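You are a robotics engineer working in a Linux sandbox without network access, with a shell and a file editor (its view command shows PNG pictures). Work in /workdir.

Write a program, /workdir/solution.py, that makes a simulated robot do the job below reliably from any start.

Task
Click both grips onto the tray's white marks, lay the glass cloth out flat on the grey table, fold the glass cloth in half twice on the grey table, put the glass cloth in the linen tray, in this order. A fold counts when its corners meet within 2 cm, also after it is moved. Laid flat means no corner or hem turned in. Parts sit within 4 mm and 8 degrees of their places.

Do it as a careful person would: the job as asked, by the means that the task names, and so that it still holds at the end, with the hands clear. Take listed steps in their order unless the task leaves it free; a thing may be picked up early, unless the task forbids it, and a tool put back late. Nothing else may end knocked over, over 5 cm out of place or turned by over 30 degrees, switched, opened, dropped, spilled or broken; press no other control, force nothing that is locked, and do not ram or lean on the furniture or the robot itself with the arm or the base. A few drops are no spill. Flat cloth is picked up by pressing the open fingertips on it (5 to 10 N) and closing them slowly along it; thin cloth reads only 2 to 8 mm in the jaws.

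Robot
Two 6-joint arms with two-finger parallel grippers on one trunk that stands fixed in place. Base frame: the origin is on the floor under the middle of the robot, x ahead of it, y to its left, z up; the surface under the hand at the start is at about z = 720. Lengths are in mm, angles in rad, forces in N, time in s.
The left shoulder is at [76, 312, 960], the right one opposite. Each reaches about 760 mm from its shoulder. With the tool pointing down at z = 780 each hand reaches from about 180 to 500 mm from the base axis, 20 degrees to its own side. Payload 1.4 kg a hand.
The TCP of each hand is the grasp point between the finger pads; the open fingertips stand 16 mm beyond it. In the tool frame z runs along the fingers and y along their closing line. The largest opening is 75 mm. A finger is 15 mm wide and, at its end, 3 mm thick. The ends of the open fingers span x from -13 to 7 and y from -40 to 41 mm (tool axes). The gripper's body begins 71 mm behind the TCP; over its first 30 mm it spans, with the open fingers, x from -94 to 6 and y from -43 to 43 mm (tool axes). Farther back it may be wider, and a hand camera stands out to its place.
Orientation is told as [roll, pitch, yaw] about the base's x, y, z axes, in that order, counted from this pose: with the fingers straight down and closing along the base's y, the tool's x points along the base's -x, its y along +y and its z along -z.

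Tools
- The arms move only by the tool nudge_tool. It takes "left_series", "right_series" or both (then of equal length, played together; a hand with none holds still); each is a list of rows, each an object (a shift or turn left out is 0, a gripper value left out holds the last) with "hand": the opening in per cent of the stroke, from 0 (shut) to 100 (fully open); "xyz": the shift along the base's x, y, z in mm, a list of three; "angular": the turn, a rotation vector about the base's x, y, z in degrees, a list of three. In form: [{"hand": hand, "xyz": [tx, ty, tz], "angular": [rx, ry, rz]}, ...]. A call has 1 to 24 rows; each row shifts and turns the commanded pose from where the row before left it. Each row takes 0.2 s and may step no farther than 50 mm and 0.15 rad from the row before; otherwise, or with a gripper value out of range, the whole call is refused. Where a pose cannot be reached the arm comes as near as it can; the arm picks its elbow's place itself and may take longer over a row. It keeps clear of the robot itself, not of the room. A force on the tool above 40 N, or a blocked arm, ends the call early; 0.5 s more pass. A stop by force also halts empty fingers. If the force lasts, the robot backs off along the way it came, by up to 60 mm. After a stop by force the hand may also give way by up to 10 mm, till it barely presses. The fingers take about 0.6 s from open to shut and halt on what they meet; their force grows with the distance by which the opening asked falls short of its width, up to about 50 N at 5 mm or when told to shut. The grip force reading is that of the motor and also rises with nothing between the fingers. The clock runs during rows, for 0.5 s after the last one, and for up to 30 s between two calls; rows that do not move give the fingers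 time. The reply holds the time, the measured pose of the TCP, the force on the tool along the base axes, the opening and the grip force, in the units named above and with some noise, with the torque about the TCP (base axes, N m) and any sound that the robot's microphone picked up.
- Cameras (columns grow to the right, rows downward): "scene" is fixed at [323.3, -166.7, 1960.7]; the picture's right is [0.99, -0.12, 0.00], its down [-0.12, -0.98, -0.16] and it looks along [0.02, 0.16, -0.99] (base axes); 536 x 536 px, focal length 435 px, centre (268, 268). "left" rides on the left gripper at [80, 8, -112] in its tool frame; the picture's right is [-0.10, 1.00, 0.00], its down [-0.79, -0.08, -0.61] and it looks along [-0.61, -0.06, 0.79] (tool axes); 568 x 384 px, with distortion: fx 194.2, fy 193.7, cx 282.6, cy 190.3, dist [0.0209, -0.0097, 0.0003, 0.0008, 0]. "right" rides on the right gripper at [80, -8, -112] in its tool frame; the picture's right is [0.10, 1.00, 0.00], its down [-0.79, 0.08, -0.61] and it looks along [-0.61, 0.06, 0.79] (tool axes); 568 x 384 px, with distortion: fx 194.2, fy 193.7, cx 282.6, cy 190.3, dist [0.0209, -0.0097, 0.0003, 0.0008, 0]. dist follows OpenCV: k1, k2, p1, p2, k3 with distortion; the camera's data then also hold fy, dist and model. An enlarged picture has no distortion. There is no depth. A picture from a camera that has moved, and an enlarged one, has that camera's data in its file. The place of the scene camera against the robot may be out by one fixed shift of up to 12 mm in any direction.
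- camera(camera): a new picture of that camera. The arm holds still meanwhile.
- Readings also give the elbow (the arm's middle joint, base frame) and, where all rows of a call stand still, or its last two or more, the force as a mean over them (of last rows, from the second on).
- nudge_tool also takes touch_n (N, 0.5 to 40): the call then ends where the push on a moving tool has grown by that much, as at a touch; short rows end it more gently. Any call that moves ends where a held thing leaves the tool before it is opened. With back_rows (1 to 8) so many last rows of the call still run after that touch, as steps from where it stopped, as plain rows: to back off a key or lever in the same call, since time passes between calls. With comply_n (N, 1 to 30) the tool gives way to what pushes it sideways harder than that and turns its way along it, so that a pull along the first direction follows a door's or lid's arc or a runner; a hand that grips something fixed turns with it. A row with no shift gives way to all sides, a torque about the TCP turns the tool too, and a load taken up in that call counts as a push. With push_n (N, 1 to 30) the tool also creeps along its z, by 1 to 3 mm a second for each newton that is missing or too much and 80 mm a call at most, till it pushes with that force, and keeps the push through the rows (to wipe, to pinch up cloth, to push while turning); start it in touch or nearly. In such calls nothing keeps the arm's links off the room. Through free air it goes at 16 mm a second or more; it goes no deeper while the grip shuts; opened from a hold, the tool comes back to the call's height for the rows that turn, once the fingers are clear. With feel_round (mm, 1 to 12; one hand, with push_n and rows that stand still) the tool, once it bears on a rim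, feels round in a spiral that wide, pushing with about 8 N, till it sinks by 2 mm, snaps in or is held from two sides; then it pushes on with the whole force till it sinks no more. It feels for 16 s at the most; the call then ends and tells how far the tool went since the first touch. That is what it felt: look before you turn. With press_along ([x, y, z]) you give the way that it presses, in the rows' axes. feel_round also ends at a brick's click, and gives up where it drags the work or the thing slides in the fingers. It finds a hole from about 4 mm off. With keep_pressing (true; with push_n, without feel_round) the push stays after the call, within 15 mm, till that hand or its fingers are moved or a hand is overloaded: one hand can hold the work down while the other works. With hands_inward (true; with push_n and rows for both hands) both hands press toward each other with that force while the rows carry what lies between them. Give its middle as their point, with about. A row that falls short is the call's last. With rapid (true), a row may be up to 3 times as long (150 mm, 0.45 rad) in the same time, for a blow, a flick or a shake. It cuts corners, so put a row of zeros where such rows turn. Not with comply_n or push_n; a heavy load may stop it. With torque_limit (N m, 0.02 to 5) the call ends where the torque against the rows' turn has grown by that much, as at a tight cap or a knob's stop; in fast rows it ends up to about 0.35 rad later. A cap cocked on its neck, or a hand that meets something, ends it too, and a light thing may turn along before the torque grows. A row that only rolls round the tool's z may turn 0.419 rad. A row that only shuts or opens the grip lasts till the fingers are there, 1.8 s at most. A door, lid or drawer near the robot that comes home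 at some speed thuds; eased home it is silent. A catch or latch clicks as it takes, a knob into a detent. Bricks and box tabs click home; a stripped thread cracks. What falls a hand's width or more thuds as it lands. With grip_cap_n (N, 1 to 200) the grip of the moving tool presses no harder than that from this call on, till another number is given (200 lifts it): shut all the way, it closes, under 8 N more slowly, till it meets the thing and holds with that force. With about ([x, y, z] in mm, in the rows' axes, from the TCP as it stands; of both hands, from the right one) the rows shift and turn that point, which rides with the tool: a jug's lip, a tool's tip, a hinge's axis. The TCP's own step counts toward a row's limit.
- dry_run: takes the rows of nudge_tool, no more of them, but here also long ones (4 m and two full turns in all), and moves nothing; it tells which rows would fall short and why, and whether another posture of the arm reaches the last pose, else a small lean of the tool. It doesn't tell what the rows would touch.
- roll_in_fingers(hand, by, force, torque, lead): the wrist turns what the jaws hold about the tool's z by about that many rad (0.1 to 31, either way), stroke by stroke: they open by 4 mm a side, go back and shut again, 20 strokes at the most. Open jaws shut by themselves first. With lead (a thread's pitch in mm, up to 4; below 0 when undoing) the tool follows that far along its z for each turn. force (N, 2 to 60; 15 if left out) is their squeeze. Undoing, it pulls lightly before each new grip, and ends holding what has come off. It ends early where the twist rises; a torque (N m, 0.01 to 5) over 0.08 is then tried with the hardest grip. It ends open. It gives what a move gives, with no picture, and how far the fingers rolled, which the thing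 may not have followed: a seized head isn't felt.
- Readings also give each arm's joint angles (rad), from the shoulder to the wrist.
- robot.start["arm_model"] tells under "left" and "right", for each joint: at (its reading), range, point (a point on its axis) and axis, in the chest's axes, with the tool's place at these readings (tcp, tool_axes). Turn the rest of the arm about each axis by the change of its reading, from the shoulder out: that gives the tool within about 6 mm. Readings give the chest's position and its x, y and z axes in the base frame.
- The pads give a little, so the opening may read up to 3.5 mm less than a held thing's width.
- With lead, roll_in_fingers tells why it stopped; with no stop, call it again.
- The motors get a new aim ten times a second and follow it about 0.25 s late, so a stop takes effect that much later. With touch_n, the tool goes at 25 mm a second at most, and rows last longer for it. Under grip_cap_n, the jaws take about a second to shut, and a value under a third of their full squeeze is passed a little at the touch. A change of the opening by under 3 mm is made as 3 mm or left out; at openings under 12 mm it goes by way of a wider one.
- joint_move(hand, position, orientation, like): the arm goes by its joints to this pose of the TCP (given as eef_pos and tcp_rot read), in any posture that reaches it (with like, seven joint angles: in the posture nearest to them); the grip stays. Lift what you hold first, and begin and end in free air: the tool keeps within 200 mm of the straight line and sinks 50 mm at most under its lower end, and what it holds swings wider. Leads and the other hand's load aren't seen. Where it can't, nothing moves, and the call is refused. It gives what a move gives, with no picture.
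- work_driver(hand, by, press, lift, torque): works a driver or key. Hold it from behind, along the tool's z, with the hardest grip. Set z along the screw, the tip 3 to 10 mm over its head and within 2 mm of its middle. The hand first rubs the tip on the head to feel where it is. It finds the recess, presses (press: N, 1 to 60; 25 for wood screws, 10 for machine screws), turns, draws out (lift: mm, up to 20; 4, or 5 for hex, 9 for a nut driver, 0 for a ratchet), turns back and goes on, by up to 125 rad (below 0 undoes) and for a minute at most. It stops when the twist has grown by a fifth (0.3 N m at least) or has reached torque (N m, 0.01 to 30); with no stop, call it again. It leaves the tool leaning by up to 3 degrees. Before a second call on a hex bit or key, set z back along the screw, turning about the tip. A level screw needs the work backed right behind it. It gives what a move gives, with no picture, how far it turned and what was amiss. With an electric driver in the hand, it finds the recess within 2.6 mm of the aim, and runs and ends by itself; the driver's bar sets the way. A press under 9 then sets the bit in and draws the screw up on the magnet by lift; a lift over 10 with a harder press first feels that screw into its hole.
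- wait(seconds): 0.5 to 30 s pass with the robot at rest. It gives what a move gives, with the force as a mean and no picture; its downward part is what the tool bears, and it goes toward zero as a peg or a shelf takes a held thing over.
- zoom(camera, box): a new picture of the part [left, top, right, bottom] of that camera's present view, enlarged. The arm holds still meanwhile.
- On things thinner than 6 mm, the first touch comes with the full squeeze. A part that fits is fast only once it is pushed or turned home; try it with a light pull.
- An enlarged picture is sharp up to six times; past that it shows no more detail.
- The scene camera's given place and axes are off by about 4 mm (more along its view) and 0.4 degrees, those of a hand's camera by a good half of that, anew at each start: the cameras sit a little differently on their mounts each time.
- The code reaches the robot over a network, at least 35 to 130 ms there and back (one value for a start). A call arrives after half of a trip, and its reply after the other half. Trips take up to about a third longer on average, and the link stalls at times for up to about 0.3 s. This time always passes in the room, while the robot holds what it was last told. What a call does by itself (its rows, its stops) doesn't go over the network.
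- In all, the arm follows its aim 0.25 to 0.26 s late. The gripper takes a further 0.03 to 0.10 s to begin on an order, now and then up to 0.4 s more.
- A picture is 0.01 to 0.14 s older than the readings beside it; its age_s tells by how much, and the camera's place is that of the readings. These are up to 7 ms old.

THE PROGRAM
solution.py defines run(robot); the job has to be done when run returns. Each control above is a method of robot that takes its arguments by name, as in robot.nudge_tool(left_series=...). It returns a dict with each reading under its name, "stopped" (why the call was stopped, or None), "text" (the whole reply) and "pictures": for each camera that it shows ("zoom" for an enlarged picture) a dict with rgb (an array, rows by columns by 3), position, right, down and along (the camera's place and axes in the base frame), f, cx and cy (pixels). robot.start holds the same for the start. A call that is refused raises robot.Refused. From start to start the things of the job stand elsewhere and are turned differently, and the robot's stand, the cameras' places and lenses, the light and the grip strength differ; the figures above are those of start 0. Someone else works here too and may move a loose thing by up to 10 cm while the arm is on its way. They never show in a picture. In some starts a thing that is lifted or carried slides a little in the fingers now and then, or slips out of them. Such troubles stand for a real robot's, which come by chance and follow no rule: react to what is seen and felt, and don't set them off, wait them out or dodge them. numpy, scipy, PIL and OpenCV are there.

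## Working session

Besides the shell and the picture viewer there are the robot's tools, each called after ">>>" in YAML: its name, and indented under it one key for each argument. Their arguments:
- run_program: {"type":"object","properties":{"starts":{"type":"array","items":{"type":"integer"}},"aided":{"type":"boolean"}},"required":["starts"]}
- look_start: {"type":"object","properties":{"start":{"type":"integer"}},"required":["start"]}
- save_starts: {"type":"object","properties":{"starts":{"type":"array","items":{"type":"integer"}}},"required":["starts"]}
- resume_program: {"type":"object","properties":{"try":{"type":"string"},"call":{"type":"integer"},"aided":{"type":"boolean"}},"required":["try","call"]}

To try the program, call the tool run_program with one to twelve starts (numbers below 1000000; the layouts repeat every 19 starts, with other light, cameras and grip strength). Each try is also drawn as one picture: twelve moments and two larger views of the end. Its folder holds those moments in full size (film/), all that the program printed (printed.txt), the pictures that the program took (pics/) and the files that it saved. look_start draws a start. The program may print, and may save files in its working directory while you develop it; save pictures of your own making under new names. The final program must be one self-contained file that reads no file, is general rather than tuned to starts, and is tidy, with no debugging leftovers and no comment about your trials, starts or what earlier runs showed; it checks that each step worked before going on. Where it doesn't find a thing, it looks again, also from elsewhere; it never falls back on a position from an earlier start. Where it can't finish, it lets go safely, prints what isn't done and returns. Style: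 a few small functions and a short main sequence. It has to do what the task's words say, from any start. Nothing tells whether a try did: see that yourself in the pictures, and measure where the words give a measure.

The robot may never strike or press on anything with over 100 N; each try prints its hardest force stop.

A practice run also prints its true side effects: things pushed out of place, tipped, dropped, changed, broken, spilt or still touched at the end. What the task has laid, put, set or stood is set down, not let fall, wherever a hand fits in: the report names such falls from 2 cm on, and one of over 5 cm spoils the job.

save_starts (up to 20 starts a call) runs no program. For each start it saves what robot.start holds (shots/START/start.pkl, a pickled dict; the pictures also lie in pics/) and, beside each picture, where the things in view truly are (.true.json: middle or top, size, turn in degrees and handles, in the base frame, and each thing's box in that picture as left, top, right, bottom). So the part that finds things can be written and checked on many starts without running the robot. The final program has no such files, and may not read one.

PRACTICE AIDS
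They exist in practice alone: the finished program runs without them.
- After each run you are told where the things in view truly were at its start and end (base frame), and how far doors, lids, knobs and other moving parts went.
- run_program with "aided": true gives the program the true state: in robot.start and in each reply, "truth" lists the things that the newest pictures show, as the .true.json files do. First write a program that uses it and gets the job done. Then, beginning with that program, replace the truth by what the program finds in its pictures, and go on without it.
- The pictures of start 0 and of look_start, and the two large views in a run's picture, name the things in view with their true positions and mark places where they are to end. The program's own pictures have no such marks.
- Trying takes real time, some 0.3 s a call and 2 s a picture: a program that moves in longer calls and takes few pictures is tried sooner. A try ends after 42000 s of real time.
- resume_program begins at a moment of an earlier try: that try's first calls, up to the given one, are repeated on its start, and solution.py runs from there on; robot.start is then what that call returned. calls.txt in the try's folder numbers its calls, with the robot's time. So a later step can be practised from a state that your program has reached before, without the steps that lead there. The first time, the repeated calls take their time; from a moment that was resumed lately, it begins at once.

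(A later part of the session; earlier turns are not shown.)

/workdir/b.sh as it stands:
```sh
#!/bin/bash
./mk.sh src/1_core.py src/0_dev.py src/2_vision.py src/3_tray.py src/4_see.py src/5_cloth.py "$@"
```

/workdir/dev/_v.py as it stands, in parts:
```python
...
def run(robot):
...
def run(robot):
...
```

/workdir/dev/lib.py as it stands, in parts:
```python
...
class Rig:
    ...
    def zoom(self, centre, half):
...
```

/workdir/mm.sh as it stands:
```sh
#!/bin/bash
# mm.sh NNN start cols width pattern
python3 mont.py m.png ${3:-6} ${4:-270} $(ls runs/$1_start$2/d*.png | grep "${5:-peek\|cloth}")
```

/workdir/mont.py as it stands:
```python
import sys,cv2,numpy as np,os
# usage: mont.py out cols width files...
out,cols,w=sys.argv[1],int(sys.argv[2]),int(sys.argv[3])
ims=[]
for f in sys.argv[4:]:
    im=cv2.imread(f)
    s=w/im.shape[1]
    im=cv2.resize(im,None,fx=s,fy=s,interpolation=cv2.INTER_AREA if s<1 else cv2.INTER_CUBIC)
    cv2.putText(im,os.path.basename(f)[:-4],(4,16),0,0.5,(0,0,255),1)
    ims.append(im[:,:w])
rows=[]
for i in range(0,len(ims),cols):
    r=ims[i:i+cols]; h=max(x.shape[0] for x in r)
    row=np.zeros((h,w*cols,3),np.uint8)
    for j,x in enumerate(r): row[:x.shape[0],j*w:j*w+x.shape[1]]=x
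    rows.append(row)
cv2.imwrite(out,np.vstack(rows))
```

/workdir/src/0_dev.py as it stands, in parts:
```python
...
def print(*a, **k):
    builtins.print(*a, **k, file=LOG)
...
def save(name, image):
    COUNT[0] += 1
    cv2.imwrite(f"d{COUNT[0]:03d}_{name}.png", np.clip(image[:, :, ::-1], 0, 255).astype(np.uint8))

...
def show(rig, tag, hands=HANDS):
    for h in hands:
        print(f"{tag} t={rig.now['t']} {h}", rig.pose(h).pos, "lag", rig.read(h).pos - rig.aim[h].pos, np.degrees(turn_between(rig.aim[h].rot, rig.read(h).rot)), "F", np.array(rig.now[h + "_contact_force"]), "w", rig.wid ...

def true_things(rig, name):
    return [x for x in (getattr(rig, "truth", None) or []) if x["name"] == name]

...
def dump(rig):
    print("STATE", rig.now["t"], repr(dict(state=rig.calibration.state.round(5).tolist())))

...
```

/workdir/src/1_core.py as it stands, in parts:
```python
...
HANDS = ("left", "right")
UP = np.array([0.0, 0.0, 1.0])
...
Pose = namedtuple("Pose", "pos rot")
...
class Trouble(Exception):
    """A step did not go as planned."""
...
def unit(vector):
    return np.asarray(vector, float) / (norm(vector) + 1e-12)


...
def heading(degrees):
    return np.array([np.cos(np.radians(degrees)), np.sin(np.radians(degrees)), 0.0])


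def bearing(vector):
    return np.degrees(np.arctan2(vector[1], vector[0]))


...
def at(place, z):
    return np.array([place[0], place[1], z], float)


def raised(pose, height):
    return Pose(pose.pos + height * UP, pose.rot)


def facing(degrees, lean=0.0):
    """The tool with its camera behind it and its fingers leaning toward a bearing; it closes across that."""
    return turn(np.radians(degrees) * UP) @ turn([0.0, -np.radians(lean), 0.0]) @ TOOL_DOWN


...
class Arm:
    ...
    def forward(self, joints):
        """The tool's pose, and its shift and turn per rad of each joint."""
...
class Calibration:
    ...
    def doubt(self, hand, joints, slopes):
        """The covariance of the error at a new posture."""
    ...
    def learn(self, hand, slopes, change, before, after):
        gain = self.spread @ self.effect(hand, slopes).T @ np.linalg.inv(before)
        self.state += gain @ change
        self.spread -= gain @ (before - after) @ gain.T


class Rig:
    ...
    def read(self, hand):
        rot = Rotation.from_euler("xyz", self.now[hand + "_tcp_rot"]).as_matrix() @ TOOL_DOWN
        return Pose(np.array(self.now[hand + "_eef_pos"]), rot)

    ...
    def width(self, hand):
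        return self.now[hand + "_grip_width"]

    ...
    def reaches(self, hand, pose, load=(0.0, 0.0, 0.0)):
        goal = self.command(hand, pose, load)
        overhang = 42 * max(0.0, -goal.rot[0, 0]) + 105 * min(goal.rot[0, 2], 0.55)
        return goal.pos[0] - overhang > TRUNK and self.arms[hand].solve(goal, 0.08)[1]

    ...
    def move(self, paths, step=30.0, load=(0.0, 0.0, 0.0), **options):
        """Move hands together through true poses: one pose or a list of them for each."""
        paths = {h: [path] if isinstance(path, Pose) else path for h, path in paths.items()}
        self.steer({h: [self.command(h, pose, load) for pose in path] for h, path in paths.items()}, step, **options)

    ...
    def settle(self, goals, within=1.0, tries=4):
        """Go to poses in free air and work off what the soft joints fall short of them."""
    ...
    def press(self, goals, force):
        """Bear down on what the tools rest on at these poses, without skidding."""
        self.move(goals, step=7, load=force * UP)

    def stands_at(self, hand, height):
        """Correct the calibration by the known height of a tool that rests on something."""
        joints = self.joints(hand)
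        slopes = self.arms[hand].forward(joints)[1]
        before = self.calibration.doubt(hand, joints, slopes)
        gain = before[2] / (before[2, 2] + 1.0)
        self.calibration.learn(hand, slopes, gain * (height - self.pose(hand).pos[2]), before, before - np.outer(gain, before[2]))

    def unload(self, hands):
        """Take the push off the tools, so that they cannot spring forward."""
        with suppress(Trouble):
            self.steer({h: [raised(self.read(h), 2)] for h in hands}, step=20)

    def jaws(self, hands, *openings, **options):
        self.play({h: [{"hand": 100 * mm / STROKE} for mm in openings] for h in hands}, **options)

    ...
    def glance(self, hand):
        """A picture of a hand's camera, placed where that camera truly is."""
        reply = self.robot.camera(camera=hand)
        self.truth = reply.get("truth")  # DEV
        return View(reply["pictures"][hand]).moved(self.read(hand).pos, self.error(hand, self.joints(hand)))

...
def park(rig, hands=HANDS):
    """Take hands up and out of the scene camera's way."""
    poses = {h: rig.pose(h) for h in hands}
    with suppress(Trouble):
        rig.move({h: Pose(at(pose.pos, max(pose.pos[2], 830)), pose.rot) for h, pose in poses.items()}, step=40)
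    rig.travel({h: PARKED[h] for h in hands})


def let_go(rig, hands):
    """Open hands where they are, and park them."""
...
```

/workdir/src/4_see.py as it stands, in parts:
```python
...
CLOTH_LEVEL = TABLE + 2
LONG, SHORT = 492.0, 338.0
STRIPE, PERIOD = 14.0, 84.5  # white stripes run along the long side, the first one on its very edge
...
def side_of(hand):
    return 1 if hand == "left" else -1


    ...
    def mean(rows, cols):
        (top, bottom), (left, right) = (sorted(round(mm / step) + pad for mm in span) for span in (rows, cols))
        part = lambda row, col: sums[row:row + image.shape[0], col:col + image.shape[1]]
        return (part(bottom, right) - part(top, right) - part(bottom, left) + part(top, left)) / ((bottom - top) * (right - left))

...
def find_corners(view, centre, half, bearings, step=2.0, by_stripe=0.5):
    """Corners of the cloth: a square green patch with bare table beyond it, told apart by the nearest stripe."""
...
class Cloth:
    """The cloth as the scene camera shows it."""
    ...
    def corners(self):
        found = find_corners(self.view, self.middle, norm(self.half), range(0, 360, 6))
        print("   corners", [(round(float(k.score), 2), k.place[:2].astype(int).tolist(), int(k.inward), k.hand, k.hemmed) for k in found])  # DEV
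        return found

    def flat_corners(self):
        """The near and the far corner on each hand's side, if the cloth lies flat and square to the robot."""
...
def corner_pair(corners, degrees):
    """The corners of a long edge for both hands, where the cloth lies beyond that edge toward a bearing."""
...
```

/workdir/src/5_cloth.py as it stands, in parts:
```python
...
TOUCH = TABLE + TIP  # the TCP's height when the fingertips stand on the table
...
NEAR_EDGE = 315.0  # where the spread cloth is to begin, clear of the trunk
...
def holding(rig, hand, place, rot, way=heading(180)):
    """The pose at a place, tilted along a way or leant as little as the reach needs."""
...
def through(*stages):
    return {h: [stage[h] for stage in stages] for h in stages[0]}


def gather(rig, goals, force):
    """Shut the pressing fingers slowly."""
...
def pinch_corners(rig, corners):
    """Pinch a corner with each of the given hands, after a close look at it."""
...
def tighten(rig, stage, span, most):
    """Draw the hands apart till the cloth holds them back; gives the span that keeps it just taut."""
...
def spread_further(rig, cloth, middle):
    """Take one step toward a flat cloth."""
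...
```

>>> resume_program:
  try: "064_start3"
  call: 188
  aided: true

```text
start 3: the program ran to its end; ended at 247 s after 22 calls; force stops 0; side effects: none; picture: runs/066_start3/film.png
truly, at the start (base frame, mm): linen tray middle [454.0, 299.0, 740.0], turned -93.0 degrees; tray grip middle [405.0, 321.0, 736.0], turned -93.0 degrees; tray grip middle [503.0, 276.0, 736.0], turned -93.0 degrees; glass cloth middle [489.0, -218.0, 738.0], its own corners [[434.0, -104.0, 721.0], [576.0, -128.0, 721.0], [482.0, -250.0, 743.0], [325.0, -310.0, 722.0]], 30% lying open; grey table top [597.0, -11.0, 720.0], turned -90.0 degrees; linen tray top [454.0, 299.0, 725.0], turned -3.0 degrees
truly, at the end (base frame, mm): linen tray middle [441.0, 304.0, 740.0], turned -93.0 degrees; tray grip middle [278.0, 311.0, 759.0], turned -93.0 degrees; tray grip middle [604.0, 296.0, 759.0], turned -93.0 degrees; glass cloth middle [479.0, -87.0, 721.0], its own corners [[314.0, 141.0, 721.0], [639.0, 151.0, 722.0], [637.0, -337.0, 721.0], [325.0, -311.0, 721.0]], 95% lying open; grey table top [597.0, -11.0, 720.0], turned -90.0 degrees; linen tray top [441.0, 304.0, 725.0], turned -3.0 degrees
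FAILED Trouble('stopped in row 4 (right hand): the held thing left the tool; the commanded pose is now the measured one')
```

```bash
cd /workdir && cut -c1-220 runs/066_start3/log.txt | grep -v locate | head -40; ls runs/066_start3; ./mm.sh 066 3 4 400 "peek\|cloth\|close"
```

```text
   TRUE cloth [[321, 140, 721], [645, 135, 721], [651, -353, 721], [333, -339, 721]] 0.96 735.0 01,12,23,30,02,13: [324.  488.  318.3 479.2 593.3 567.5] {}
   corners [(1.0, [321, -341], -6, 'right', True), (0.92, [494, 143], -90, 'right', True), (0.92, [649, -359], 174, 'left', False), (0.9, [322, 136], -12, 'left', True), (0.9, [644, 129], -174, 'right', False)]
   close right [(0.84, [-13.3, -2.9], 6, 'right', True)]
   close left [(0.9, [-4.9, -8.3], -3, 'left', True)]
   pinch right off [1.4 0.4 3. ] [ 2.5 -3.5  1.4] tilt [-0.  -1.5] F 11.8 w 0.0
   pinch left off [ 0.6 -0.8  2.2] [-0.8 -2.6 -1.7] tilt [-0.1 -0.3] F 9.8 w 3.4
   note: 240.7 ['stopped in row 4 (right hand): the held thing left the tool; the commanded pose is now the measured one']
ile "solution.py", line 221, in move
    self.steer({h: [self.command(h, pose, load) for pose in path] for h, path in paths.items()}, step, **options)
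    ~~~~~~~~~~^^^^^^^^^^^^^^^^^^^^^^^^^^^^^^^^^^^^^^^^^^^^^^^^^^^^^^^^^^^^^^^^^^^^^^^^^^^^^^^^^^^^^^^^^^^^^^^^^^^
  File "solution.py", line 216, in steer
    self.play(rows, **options)
    ~~~~~~~~~^^^^^^^^^^^^^^^^^
  File "solution.py", line 204, in play
    raise Trouble(self.now["stopped"] or "a place is out of reach")
<run_path>.Trouble: stopped in row 4 (right hand): the held thing left the tool; the commanded pose is now the measured one

   TRUE cloth [[314, 141, 721], [639, 151, 722], [637, -337, 721], [325, -311, 721]] 0.95 735.0 01,12,23,30,02,13: [325.2 488.  313.1 452.1 576.9 558.6] {}
   box (array([486.9, -96.7, 722. ]), [489.3482666015625, 323.8348388671875], 89.73164367675781)
STATE 246.8 {'state': [-0.01234, 0.00272, -0.00079, 0.03714, -0.04439, 0.08767, -0.01282, -0.01457, 0.02037, 0.07147, -0.007, 0.0293, 8.37743, -3.22775, -0.61586]}
calls.txt
d001_cloth.png
d002_close.png
d003_close.png
d004_cloth.png
film
film.png
log.txt
pics
printed.txt
solution.py
```

View /workdir/m.png

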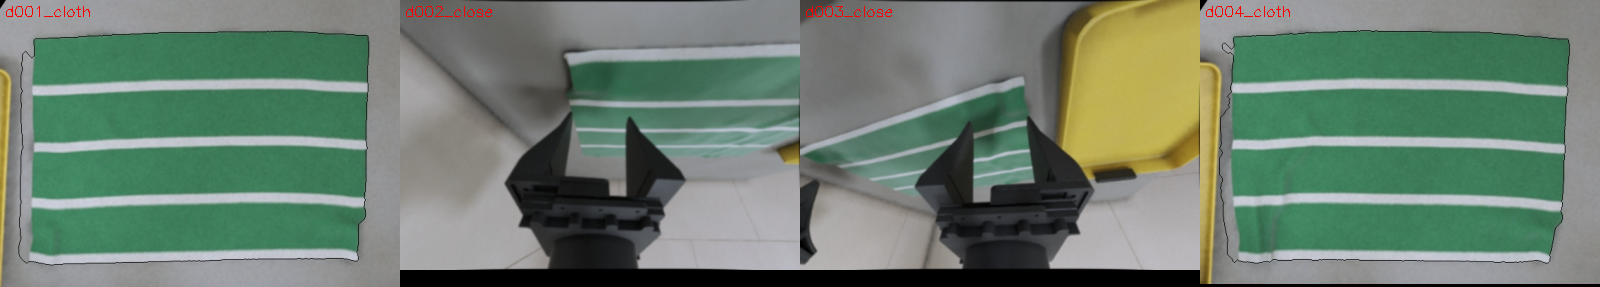

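```bash
cd /workdir && python3 - <<'E'
import re
s = open("src/1_core.py").read()
old = s[s.index("    def stands_at(self"):s.index("    def unload(self")]
new = '''    def rests_at(self, hand, goal):
        """Correct the calibration by a tool whose fingertips both rest at a goal's height and slope; gives by how much it was off."""
        joints, pose = self.joints(hand), self.pose(hand)
        slopes = self.arms[hand].forward(joints)[1]
        before = self.calibration.doubt(hand, joints, slopes)
        felt = np.array([np.r_[UP, 0, 0, 0], np.r_[0, 0, 0, np.cross(pose.rot[:, 1], UP)]])
        miss = np.array([goal.pos[2] - pose.pos[2], goal.rot[2, 1] - pose.rot[2, 1]])
        gain = before @ felt.T @ np.linalg.inv(felt @ before @ felt.T + np.diag([0.4, 0.002]) ** 2)
        self.calibration.learn(hand, slopes, gain @ miss, before, before - gain @ felt @ before)
        return miss

'''
open("src/1_core.py", "w").write(s.replace(old, new))
E
cat > dev/q2.py <<'E'
PINCH = 60.0
INSET = (41.0, 12.0)
PLEAT = 41.0
def zoomed(rig, hands, tag=""):
    for h in hands:
        save("peek", rig.robot.zoom(camera=h, box=[170, 70, 400, 225])["pictures"]["zoom"]["rgb"])
    rig.glance("left"); c = np.array(true_things(rig, "glass cloth")[0]["own_corners"])
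    print("  ", tag, [rig.pose(h).pos.round().astype(int).tolist() for h in hands], c.astype(int).tolist(), "0-1", (c[0] - c[1]).astype(int), "3-2", (c[3] - c[2]).astype(int))

def bear_down(rig, goals, force):
    """Press the open fingertips down till they have found the table's height and slope; gives the poses in which they rest."""
    for _ in range(4):
        with suppress(Trouble):
            rig.press(goals, force)
        misses = [rig.rests_at(h, goal) for h, goal in goals.items()]
        print("      felt", [(round(m[0], 1), round(np.degrees(m[1]), 2)) for m in misses], [rig.now[h + "_contact_force"][2] for h in goals])
        goals = {h: Pose(at(rig.pose(h).pos, goal.pos[2]), goal.rot) for h, goal in goals.items()}
        if all(abs(slope) < 0.008 and abs(height) < 2 for height, slope in misses):
            break
    return goals

def pinch(rig, goals, layers=1, force=10):
    rig.settle({h: raised(goal, 9) for h, goal in goals.items()}, within=1.1)
    rig.move({h: raised(goal, 1) for h, goal in goals.items()}, step=8)
    goals = bear_down(rig, goals, force + 2)
    gather(rig, goals, force)
    for h in goals: print("   pinch", h, "off", rig.pose(h).pos - goals[h].pos, "tilt", np.degrees([rig.pose(h).rot[2, 1]]), "F", rig.now[h + "_contact_force"][2], "w", rig.width(h))  # DEV
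    rig.move({h: [goal, raised(goal, 25)] for h, goal in goals.items()}, step=15)
    print("   widths", [rig.width(h) for h in goals]); zoomed(rig, goals, "pinched")  # DEV
    if min(rig.width(h) for h in goals) < 1.9 * layers - 1.1:
        raise Trouble("a pinch did not take")

def release(rig, goals, outward, force=4):
    rig.settle({h: raised(goal, 8) for h, goal in goals.items()}, within=2, tries=2)
    rig.move({h: raised(goal, 1) for h, goal in goals.items()}, step=8)
    rig.press(goals, force); zoomed(rig, goals, "down")
    openings = np.array([14, 24, 34, 44, 46])
    ends = {h: Pose(goal.pos + 22 * outward[h], goal.rot) for h, goal in goals.items()}
    rig.move({h: [Pose(goal.pos + (w - 2) / 2 * outward[h], goal.rot) for w in openings] for h, goal in goals.items()}, load=force * UP, openings=openings)
    show(rig, "opened", goals); zoomed(rig, goals, "opened")
    rig.move({h: [end, raised(end, 50)] for h, end in ends.items()}, step=12)
    park(rig, list(goals))

def hang_and_lay(rig, corners, middle):
    pinch_corners(rig, corners)
    def both(x, z, lean, span):
        return {h: Pose(np.array([x, middle + side_of(h) * span / 2, z]), facing(0, lean)) for h in HANDS}
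    high, end, span = TOUCH + SHORT, NEAR_EDGE + INSET[1], LONG - 2 * INSET[0] - PLEAT - 24
    far = next(x for x in range(int(end + SHORT + 60), 400, -10) if all(rig.reaches(h, pose) for h, pose in both(x + 8, high, 82, span).items()))
    rig.move(through(both(430, TOUCH + 170, 45, span - 20), both(540, high, 68, span), both(far, high, 82, span)), step=25)
    span = tighten(rig, lambda span: both(far, high, 82, span), span, LONG - 20)
    rig.move(through(both(end + 40, TOUCH + 25, 28, span), both(end, TOUCH + 8, 15, span)), step=20)
    release(rig, both(end, TOUCH, 15, span), {h: side_of(h) * heading(90) for h in HANDS})

def lay_fold(rig, cloth, middle):
    held = corner_pair(cloth.corners(), 0)
    pinch_corners(rig, held)
    def both(x, height, lean, span):
        return {h: holding(rig, h, np.array([x, middle + side_of(h) * span / 2, TOUCH + height]), facing(0, lean)) for h in HANDS}
    span = LONG - 2 * INSET[0] - PLEAT - 24
    rig.move(through(both(400, 170, 25, span), both(440, 335, 40, span), both(345, 335, 35, span)), step=22)
    span = tighten(rig, lambda span: both(345, 335, 35, span), span, LONG - 20)
    zoomed(rig, [], "hang")
    rig.move(through(both(400, 295, 35, span), both(575, 175, 30, span)), step=15); zoomed(rig, [], "away")
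    rig.move(through(both(510, 160, 20, span), both(430, 85, 10, span)), step=15)
    free = {}
    for h in HANDS:
        view = rig.glance(h); save("peek", view.image)
        guess = np.array([360, middle + side_of(h) * LONG / 2, CLOTH_LEVEL])
        seen = [k for k in find_corners(view, guess, 70, np.arange(-18, 19, 3), step=1.0, by_stripe=0) if k.hand == h]
        print("   free", h, [(round(float(k.score), 2), k.place[:2].round(1).tolist(), int(k.inward), k.hand, k.hemmed) for k in seen])
        free[h] = seen[0].place + (seen[0].hemmed - (not held[h].hemmed)) * STRIPE * heading(seen[0].inward)
    zoomed(rig, [], "look")
    line = bearing(free["left"] - free["right"]) - 90
    centre = (free["left"] + free["right"]) / 2 + INSET[1] * heading(line)
    def over(forward, height):
        return {h: Pose(at(centre + forward * heading(line) + side_of(h) * span / 2 * heading(line + 90), TOUCH + height), facing(line, 15)) for h in HANDS}
    rig.move(over(22, 35), step=12)
    release(rig, over(0, 1), {h: side_of(h) * heading(line + 90) for h in HANDS})

def chain(rig, middle=-100):
    for _ in range(4):
        try:
            cloth = Cloth(rig); dump(rig)
            if cloth.flat_corners():
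                return lay_fold(rig, cloth, middle)
            spread_further(rig, cloth, middle)
        except Trouble as t:
            print("trouble", t); let_go(rig, HANDS)
E
./x4.py q2 "lambda rig: lay_fold(rig, Cloth(rig), -100)" 064_start3:4 064_start9:4 064_start12:3
```

```text
064_start3 resume at ['188', '216.8', 's', 'nudge_tool']
064_start9 resume at ['215', '290.6', 's', 'nudge_tool']
064_start12 resume at ['164', '196.7', 's', 'nudge_tool']
built
```

>>> resume_program:
  try: "064_start3"
  call: 188
  aided: true

```text
start 3: the program ran to its end; ended at 258 s after 37 calls; force stops 0; side effects: none; picture: runs/067_start3/film.png
truly, at the start (base frame, mm): linen tray middle [454.0, 299.0, 740.0], turned -93.0 degrees; tray grip middle [405.0, 321.0, 736.0], turned -93.0 degrees; tray grip middle [503.0, 276.0, 736.0], turned -93.0 degrees; glass cloth middle [489.0, -218.0, 738.0], its own corners [[434.0, -104.0, 721.0], [576.0, -128.0, 721.0], [482.0, -250.0, 743.0], [325.0, -310.0, 722.0]], 30% lying open; grey table top [597.0, -11.0, 720.0], turned -90.0 degrees; linen tray top [454.0, 299.0, 725.0], turned -3.0 degrees
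truly, at the end (base frame, mm): linen tray middle [441.0, 304.0, 740.0], turned -93.0 degrees; tray grip middle [278.0, 311.0, 759.0], turned -93.0 degrees; tray grip middle [604.0, 296.0, 759.0], turned -93.0 degrees; glass cloth middle [495.0, -102.0, 723.0], its own corners [[391.0, 135.0, 721.0], [480.0, 132.0, 721.0], [447.0, -346.0, 721.0], [442.0, -278.0, 721.0]], 56% lying open; grey table top [597.0, -11.0, 720.0], turned -90.0 degrees; linen tray top [441.0, 304.0, 725.0], turned -3.0 degrees
FAILED IndexError('list index out of range')
```

```bash
cd /workdir && cat > l.sh <<'E'
#!/bin/bash
# l.sh [NNN] [excl]: short log of the latest (or given) run(s)
N=${1:-$(ls runs | sort | tail -1 | cut -c1-3)}
for r in runs/${N}_start*; do echo == $r; grep -v "locate\|STATE\|   tray\|holding\|corners\|lengths\|^   close\|^$\|$2XXX" $r/log.txt | sed 's/01,12,23,30,02,13://; s/TRUE cloth/T/; s/ {}//; s/np.float64//g; s/  */ /g' | cut -c1-${W:-200}; done
E
chmod +x l.sh; ./l.sh; ./mm.sh 067 3 5 330 "peek\|cloth"
```

```text
== runs/067_start3
 T [[321, 140, 721], [645, 135, 721], [651, -353, 721], [333, -339, 721]] 0.96 735.0 [324. 488. 318.3 479.2 593.3 567.5]
 felt [((-1.4), (0.66)), ((2.5), (-0.39))] [16.3, 15.3]
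 felt [((-0.1), (0.65)), ((0.3), (-0.03))] [12.6, 15.2]
 felt [((0.2), (0.3)), ((-0.0), (0.0))] [13.7, 15.8]
 pinch right off [5.4 7.3 2.5] tilt [1.1] F 11.9 w 1.7
 pinch left off [ 0.7 -3.6 0.4] tilt [-0.3] F 11.9 w 2.2
 widths [1.7, 2.2]
 pinched [[314, -291, 759], [331, 80, 761]] [[318, 100, 732], [638, 131, 721], [647, -357, 721], [338, -313, 721]] 0-1 [-320 -31 11] 3-2 [-309 44 0]
 span 393.0 377.2
 hang [] [[345, 104, 1037], [387, 138, 789], [410, -339, 763], [376, -277, 1025]] 0-1 [-42 -34 248] 3-2 [-34 62 262]
 away [] [[572, 104, 879], [483, 133, 721], [446, -346, 721], [599, -278, 862]] 0-1 [ 89 -29 158] 3-2 [153 68 141]
 free left []
Traceback (most recent call last):
 File "solution.py", line 1269, in run
 TESTS(rig)
 ~~~~~^^^^^
 File "solution.py", line 1263, in <lambda>
 TESTS = lambda rig: lay_fold(rig, Cloth(rig), -100)
 ~~~~~~~~^^^^^^^^^^^^^^^^^^^^^^^
 File "solution.py", line 1243, in lay_fold
 free[h] = seen[0].place + (seen[0].hemmed - (not held[h].hemmed)) * STRIPE * heading(seen[0].inward)
 ~~~~^^^
IndexError: list index out of range
 T [[391, 135, 721], [480, 132, 721], [447, -346, 721], [442, -278, 721]] 0.56 743.0 [ 89.1 479.1 68.2 416.1 484.2 411.8]
 box (array([ 493.6, -110.8, 722. ]), [496.7619934082031, 190.6282501220703], -89.1117644906044)
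```

View /workdir/m.png

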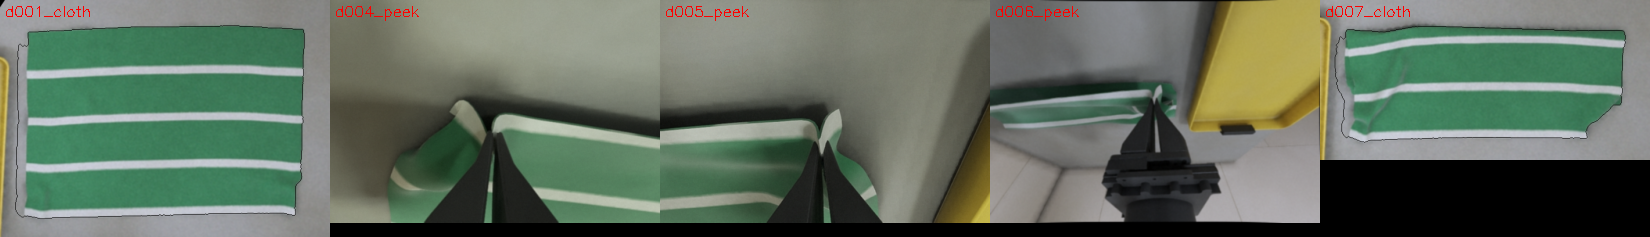

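View /workdir/runs/067_start3/film.png

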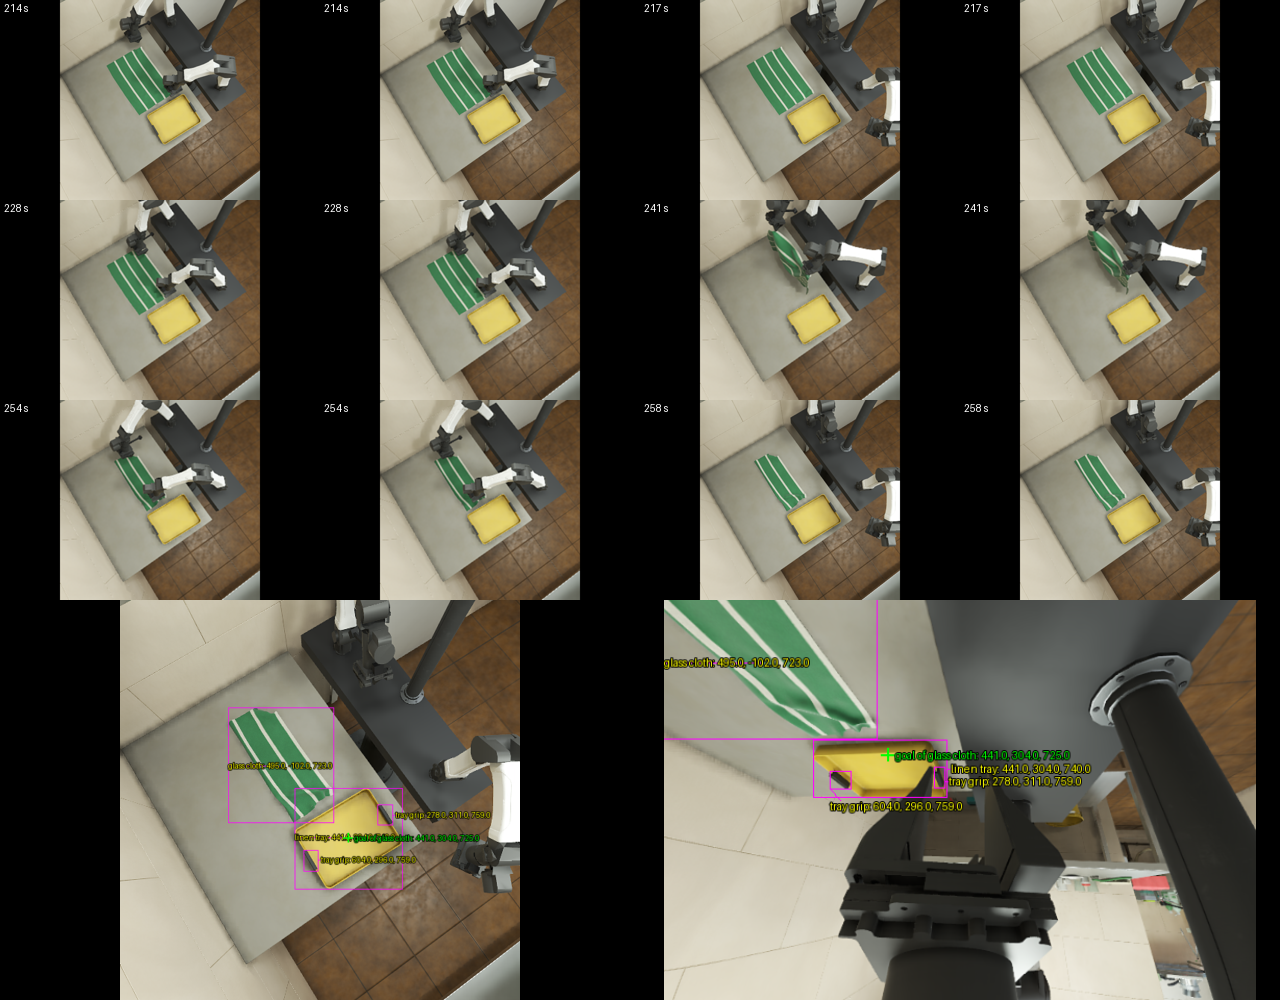

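```bash
cd /workdir && python3 - <<'E'
s = open("dev/q2.py").read()
a, b = s.index("def pinch(rig"), s.index("def release(")
s = s[:a] + '''def gather(rig, goals, force, drift):
    """Shut the pressing fingers slowly, each hand drifting so that only one of its fingers slides."""
    wide = max(rig.width(h) for h in goals)
    shifted = lambda opening: {h: Pose(goal.pos + (wide - opening) / 2 * drift.get(h, 0), goal.rot) for h, goal in goals.items()}
    for _ in range(6):
        with suppress(Trouble):  # a call may end as the cloth shifts under the fingers
            now = max(rig.width(h) for h in goals)
            openings = [now, *np.arange(now - 6, 11.5, -6), 0]
            rig.move(through(*map(shifted, openings)), load=force * UP, openings=openings)
            rig.jaws(list(goals), 0)
            return shifted(0)
    raise Trouble("the fingers would not shut")

def pinch(rig, goals, layers=1, force=10):
    rig.settle({h: raised(goal, 9) for h, goal in goals.items()}, within=1.1)
    rig.move({h: raised(goal, 1) for h, goal in goals.items()}, step=8)
    goals = bear_down(rig, goals, force + 2)
    middle = np.mean([goal.pos for goal in goals.values()], axis=0)
    goals = gather(rig, goals, force, {h: unit(middle - goal.pos) for h, goal in goals.items()})
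    for h in goals: print("   pinch", h, "off", rig.pose(h).pos - goals[h].pos, "tilt", np.degrees([rig.pose(h).rot[2, 1]]), "F", rig.now[h + "_contact_force"][2], "w", rig.width(h))  # DEV
    rig.move({h: [goal, raised(goal, 25)] for h, goal in goals.items()}, step=15)
    print("   widths", [rig.width(h) for h in goals]); zoomed(rig, goals, "pinched")  # DEV
    if min(rig.width(h) for h in goals) < 1.9 * layers - 1.1:
        raise Trouble("a pinch did not take")

''' + s[b:]
a, b = s.index("    rig.move(through(both(400, 170, 25"), s.index("    line = bearing(free")
s = s[:a] + '''    rig.move(through(both(380, 170, 25, span), both(400, 325, 38, span), both(345, 325, 35, span)), step=22)
    span = tighten(rig, lambda span: both(345, 325, 35, span), span, LONG - 20)
    zoomed(rig, [], "hang"); rig.robot.wait(seconds=1.5); zoomed(rig, [], "hang"); save("peek", rig.look((450, middle), 400).image)
    rig.move(through(both(350, 290, 35, span), both(420, 262, 35, span)), step=15); zoomed(rig, [], "touch")
    rig.move(through(both(570, 165, 30, span)), step=15); zoomed(rig, [], "away")
    def look(x):
        free = {}
        for h in HANDS:
            view = rig.glance(h); save("peek", view.image)
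            guess = np.array([x, middle + side_of(h) * LONG / 2, CLOTH_LEVEL])
            seen = [k for k in find_corners(view, guess, 110, np.arange(-18, 19, 3), step=1.0, by_stripe=0) if k.hand == h]
            print("   free", h, [(round(float(k.score), 2), k.place[:2].round(1).tolist(), int(k.inward), k.hand, k.hemmed) for k in seen])
            free[h] = seen[0].place + (seen[0].hemmed - (not held[h].hemmed)) * STRIPE * heading(seen[0].inward)
        return free
    x = np.mean([p[0] for p in look(420).values()])
    rig.move(through(both(x + 110, 135, 20, span), both(x + 65, 75, 15, span)), step=15)
    free = look(x)
    zoomed(rig, [], "look")
''' + s[b:]
open("dev/q2.py", "w").write(s)
E
./x4.py q2 "lambda rig: lay_fold(rig, Cloth(rig), -100)" 064_start3:4 064_start9:4 064_start12:3
```

```text
064_start3 resume at ['188', '216.8', 's', 'nudge_tool']
064_start9 resume at ['215', '290.6', 's', 'nudge_tool']
064_start12 resume at ['164', '196.7', 's', 'nudge_tool']
built
```

>>> resume_program:
  try: "064_start3"
  call: 188
  aided: true

```text
start 3: the program ran to its end; ended at 259 s after 42 calls; force stops 0; side effects: none; picture: runs/068_start3/film.png
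truly, at the start (base frame, mm): linen tray middle [454.0, 299.0, 740.0], turned -93.0 degrees; tray grip middle [405.0, 321.0, 736.0], turned -93.0 degrees; tray grip middle [503.0, 276.0, 736.0], turned -93.0 degrees; glass cloth middle [489.0, -218.0, 738.0], its own corners [[434.0, -104.0, 721.0], [576.0, -128.0, 721.0], [482.0, -250.0, 743.0], [325.0, -310.0, 722.0]], 30% lying open; grey table top [597.0, -11.0, 720.0], turned -90.0 degrees; linen tray top [454.0, 299.0, 725.0], turned -3.0 degrees
truly, at the end (base frame, mm): linen tray middle [441.0, 304.0, 740.0], turned -93.0 degrees; tray grip middle [278.0, 311.0, 759.0], turned -93.0 degrees; tray grip middle [604.0, 296.0, 759.0], turned -93.0 degrees; glass cloth middle [557.0, -91.0, 726.0], its own corners [[532.0, 122.0, 723.0], [439.0, 150.0, 721.0], [436.0, -329.0, 721.0], [641.0, -300.0, 745.0]], 64% lying open; grey table top [597.0, -11.0, 720.0], turned -90.0 degrees; linen tray top [441.0, 304.0, 725.0], turned -3.0 degrees
FAILED IndexError('list index out of range')
```

```bash
cd /workdir && ./l.sh; ./mm.sh 068 3 5 330 "peek\|cloth"
```

```text
== runs/068_start3
 T [[321, 140, 721], [645, 135, 721], [651, -353, 721], [333, -339, 721]] 0.96 735.0 [324. 488. 318.3 479.2 593.3 567.5]
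 felt [((-1.3), (0.77)), ((2.3), (-0.21))] [13.0, 14.5]
 felt [((0.1), (0.64)), ((0.2), (-0.01))] [12.7, 13.9]
 felt [((0.0), (0.19)), ((0.0), (-0.0))] [12.9, 14.1]
 pinch right off [-0.3 -6.1 0.4] tilt [-1.6] F 9.6 w 2.5
 pinch left off [0.7 4.7 0.1] tilt [0.8] F 13.5 w 3.9
 widths [2.5, 3.9]
 pinched [[315, -268, 760], [327, 57, 759]] [[316, 75, 726], [634, 140, 721], [640, -353, 721], [344, -288, 721]] 0-1 [-318 -65 5] 3-2 [-296 65 0]
 span 369.0 347.1
 hang [] [[347, 79, 1026], [403, 142, 783], [432, -307, 766], [374, -286, 1029]] 0-1 [-56 -63 243] 3-2 [-58 21 263]
 hang [] [[347, 79, 1026], [387, 142, 782], [422, -312, 766], [373, -287, 1030]] 0-1 [-40 -63 244] 3-2 [-49 25 264]
 touch [] [[420, 79, 963], [445, 138, 721], [439, -319, 721], [446, -286, 969]] 0-1 [-25 -59 242] 3-2 [ 7 33 248]
 away [] [[568, 79, 867], [439, 150, 721], [434, -328, 721], [589, -288, 873]] 0-1 [129 -71 146] 3-2 [155 40 152]
 free left [(0.97, [543.4, 60.7], 9, 'left', False)]
 free right []
eback (most recent call last):
 File "solution.py", line 1288, in run
 TESTS(rig)
 ~~~~~^^^^^
 File "solution.py", line 1282, in <lambda>
 TESTS = lambda rig: lay_fold(rig, Cloth(rig), -100)
 ~~~~~~~~^^^^^^^^^^^^^^^^^^^^^^^
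 File "solution.py", line 1260, in lay_fold
 x = np.mean([p[0] for p in look(420).values()])
 ~~~~^^^^^
 File "solution.py", line 1258, in look
 free[h] = seen[0].place + (seen[0].hemmed - (not held[h].hemmed)) * STRIPE * heading(seen[0].inward)
 ~~~~^^^
IndexError: list index out of range
 T [[532, 122, 723], [439, 150, 721], [436, -329, 721], [641, -300, 745]] 0.64 755.0 [ 97.1 479. 208.4 436.4 461.1 493.8]
 box (array([544.5, -93.5, 722. ]), [477.0, 273.0], -90.0)
```

View /workdir/m.png

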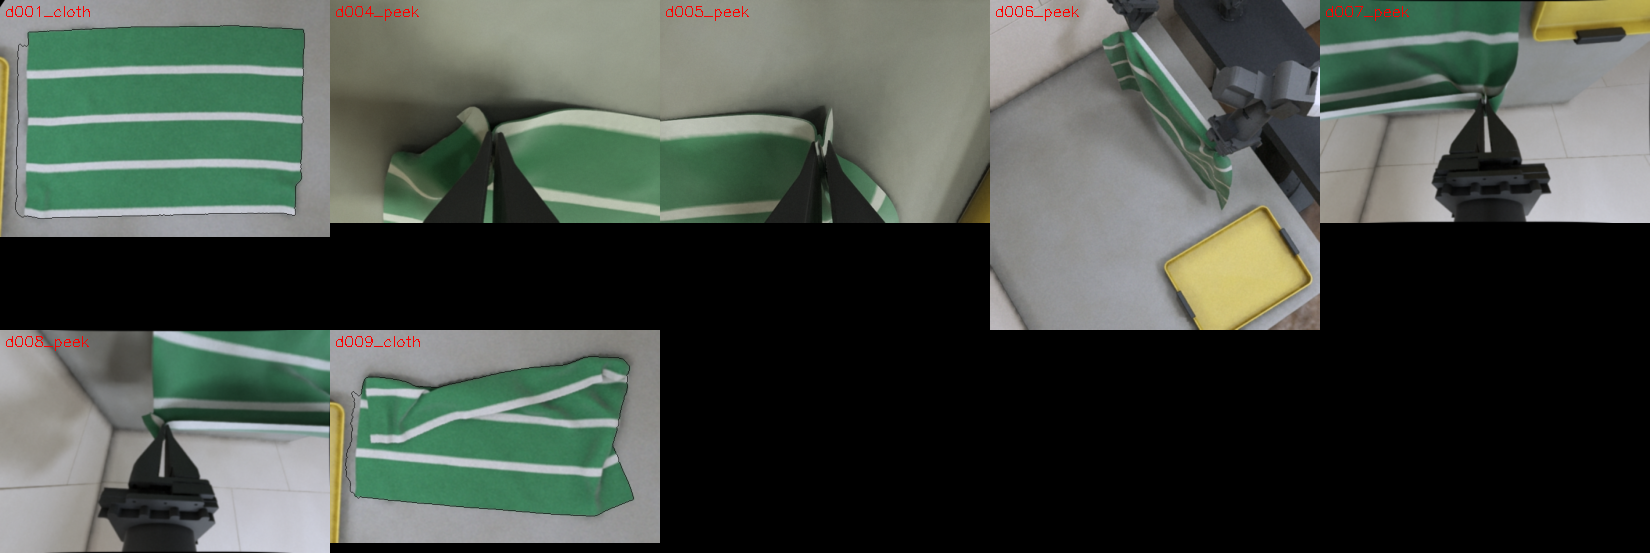

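```bash
cd /workdir && python3 - <<'E'
s = open("dev/q2.py").read()
s = s.replace("PINCH = 60.0\nINSET = (41.0, 12.0)\nPLEAT = 41.0", "PINCH = 40.0\nINSET = (27.0, 12.0)")
s = s.replace("LONG - 2 * INSET[0] - PLEAT - 24", "LONG - 2 * INSET[0] - PINCH - 20")
a, b = s.index("    rig.move(through(both(570, 165"), s.index("    line = bearing(free")
s = s[:a] + '''    rig.move(through(both(560, 175, 30, span), both(615, 125, 30, span)), step=15); zoomed(rig, [], "away")
    def look(x):
        free = {}
        for h in HANDS:
            view = rig.glance(h); save("peek", view.image)
            guess = np.array([x, middle + side_of(h) * LONG / 2, CLOTH_LEVEL])
            seen = [k for k in find_corners(view, guess, 80, np.arange(-18, 19, 3), step=1.0, by_stripe=0) if k.hand == h]
            print("   free", h, [(round(float(k.score), 2), k.place[:2].round(1).tolist(), int(k.inward), k.hand, k.hemmed) for k in seen])
            free[h] = seen[0].place + (seen[0].hemmed - (not held[h].hemmed)) * STRIPE * heading(seen[0].inward)
        return free
    rig.move(through(both(545, 135, 20, span), both(480, 95, 5, span)), step=15)
    free = look(430)
    zoomed(rig, [], "look")
''' + s[b:]
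s = s.replace("openings = np.array([14, 24, 34, 44, 46])", "openings = np.array([14, 22, 30, 38, 42])").replace("goal.pos + 22 * outward[h]", "goal.pos + 20 * outward[h]")
open("dev/q2.py", "w").write(s)
E
./x4.py q2 "lambda rig: lay_fold(rig, Cloth(rig), -100)" 064_start3:4 064_start9:4 064_start12:3
```

```text
064_start3 resume at ['188', '216.8', 's', 'nudge_tool']
064_start9 resume at ['215', '290.6', 's', 'nudge_tool']
064_start12 resume at ['164', '196.7', 's', 'nudge_tool']
built
```

>>> resume_program:
  try: "064_start3"
  call: 188
  aided: true

```text
start 3: the program ran to its end; ended at 271 s after 57 calls; force stops 0; side effects: none; picture: runs/069_start3/film.png
truly, at the start (base frame, mm): linen tray middle [454.0, 299.0, 740.0], turned -93.0 degrees; tray grip middle [405.0, 321.0, 736.0], turned -93.0 degrees; tray grip middle [503.0, 276.0, 736.0], turned -93.0 degrees; glass cloth middle [489.0, -218.0, 738.0], its own corners [[434.0, -104.0, 721.0], [576.0, -128.0, 721.0], [482.0, -250.0, 743.0], [325.0, -310.0, 722.0]], 30% lying open; grey table top [597.0, -11.0, 720.0], turned -90.0 degrees; linen tray top [454.0, 299.0, 725.0], turned -3.0 degrees
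truly, at the end (base frame, mm): linen tray middle [441.0, 304.0, 740.0], turned -93.0 degrees; tray grip middle [278.0, 311.0, 759.0], turned -93.0 degrees; tray grip middle [604.0, 296.0, 759.0], turned -93.0 degrees; glass cloth middle [496.0, -97.0, 723.0], its own corners [[444.0, 145.0, 724.0], [456.0, 141.0, 721.0], [385.0, -325.0, 721.0], [429.0, -329.0, 723.0]], 50% lying open; grey table top [597.0, -11.0, 720.0], turned -90.0 degrees; linen tray top [441.0, 304.0, 725.0], turned -3.0 degrees
```

```bash
cd /workdir && ./l.sh; ./mm.sh 069 3 5 330 "peek\|cloth"
```

```text
== runs/069_start3
 T [[321, 140, 721], [645, 135, 721], [651, -353, 721], [333, -339, 721]] 0.96 735.0 [324. 488. 318.3 479.2 593.3 567.5]
 felt [((-1.0), (0.46)), ((2.5), (-0.45))] [14.2, 14.3]
 felt [((-0.2), (0.64)), ((0.2), (-0.34))] [12.4, 16.1]
 felt [((0.1), (0.56)), ((-0.1), (-0.06))] [13.4, 15.1]
 felt [((-0.0), (0.16)), ((-0.0), (-0.01))] [13.3, 15.4]
 pinch right off [-0.4 -3.4 0.4] tilt [-1.3] F 9.5 w 1.7
 pinch left off [0.6 5.6 0.1] tilt [1.6] F 13.9 w 2.2
 widths [1.7, 2.2]
 pinched [[315, -289, 762], [331, 78, 758]] [[317, 102, 729], [642, 135, 721], [644, -356, 721], [342, -300, 724]] 0-1 [-325 -33 8] 3-2 [-302 56 3]
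 span 414.0 391.8
 hang [] [[344, 111, 1026], [380, 154, 782], [382, -327, 746], [369, -302, 1041]] 0-1 [-36 -43 244] 3-2 [-13 25 295]
 hang [] [[344, 111, 1026], [391, 153, 782], [386, -327, 746], [369, -303, 1041]] 0-1 [-47 -42 244] 3-2 [-17 24 295]
 touch [] [[417, 112, 963], [460, 124, 721], [390, -327, 721], [445, -299, 977]] 0-1 [-43 -12 242] 3-2 [ 55 28 256]
 away [] [[610, 111, 827], [457, 141, 721], [404, -326, 721], [639, -300, 837]] 0-1 [153 -30 106] 3-2 [235 26 116]
 free left [(0.71, [445.4, 134.8], -6, 'left', False)]
 free right [(0.92, [387.7, -330.8], 6, 'right', False)]
 look [] [[465, 112, 802], [456, 142, 721], [404, -327, 721], [498, -301, 797]] 0-1 [ 9 -30 81] 3-2 [94 26 76]
 down [[453, 94, 739], [404, -294, 737]] [[443, 120, 721], [456, 139, 721], [387, -325, 721], [430, -310, 722]] 0-1 [-13 -19 0] 3-2 [43 15 1]
opened t=264.4 left [455.9 112.2 739.2] lag [ 10. -16. 13.7] [-3.2 -2.3 -0.2] F [ 1.1 -3.3 5.3] w 41.4
opened t=264.4 right [ 401.6 -314.6 736.7] lag [16.8 6.5 11.3] [ 1.6 -3.1 0.3] F [1.7 0.4 5. ] w 42.3
 opened [[456, 112, 739], [402, -315, 737]] [[448, 149, 722], [457, 142, 720], [384, -323, 721], [429, -325, 723]] 0-1 [-9 7 2] 3-2 [45 -2 2]
 T [[444, 145, 724], [456, 141, 721], [385, -325, 721], [429, -329, 723]] 0.5 738.0 [ 13. 471.4 44.2 474.2 473.7 470.8]
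 box (array([ 495.3, -103. , 722. ]), [505.3744201660156, 170.24317932128906], 83.62928009033203)
```

View /workdir/m.png

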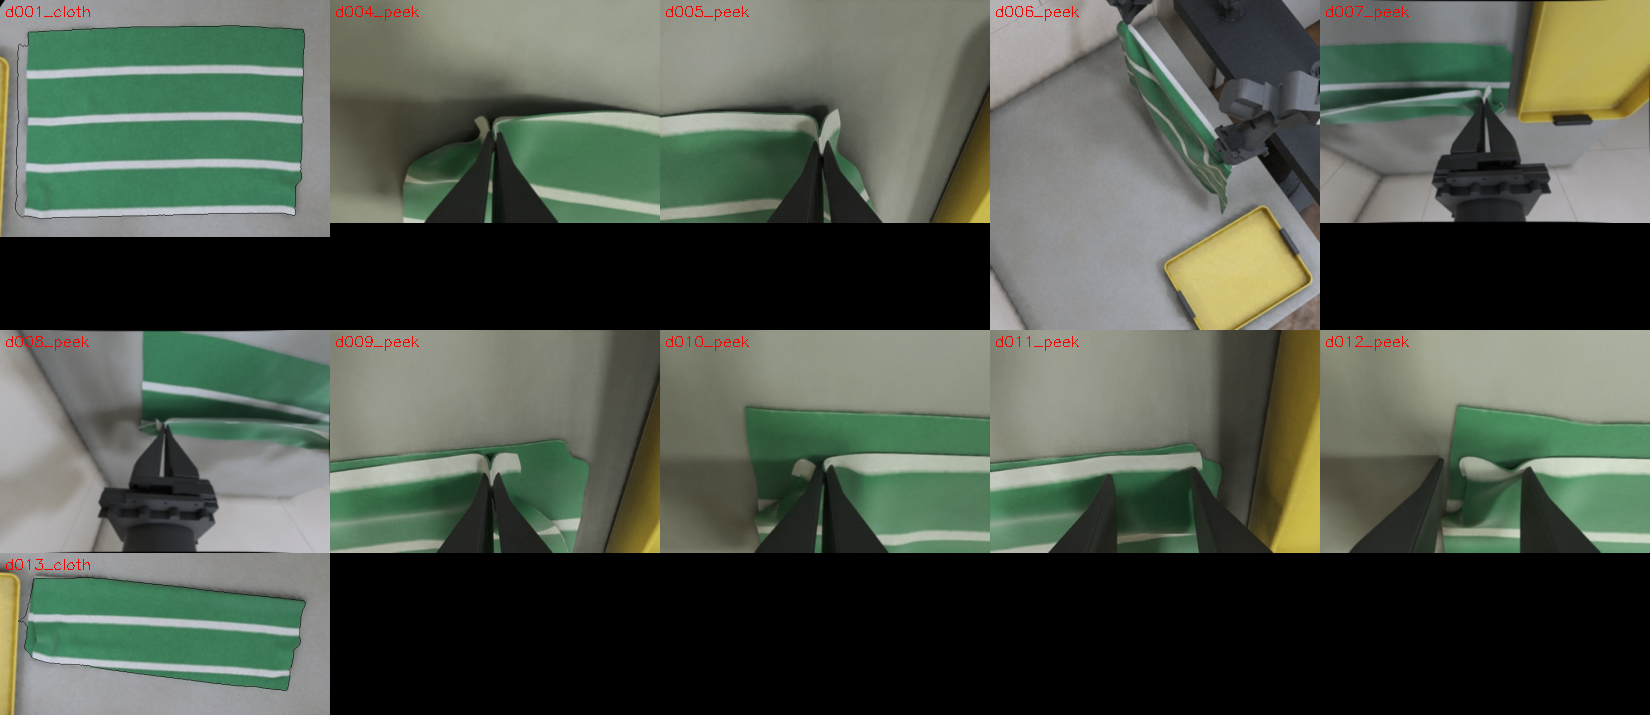

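```bash
cd /workdir && python3 mont.py m.png 3 540 runs/069_start3/d006_peek.png runs/069_start3/d007_peek.png runs/069_start3/d009_peek.png
```

```text
(no output)
```

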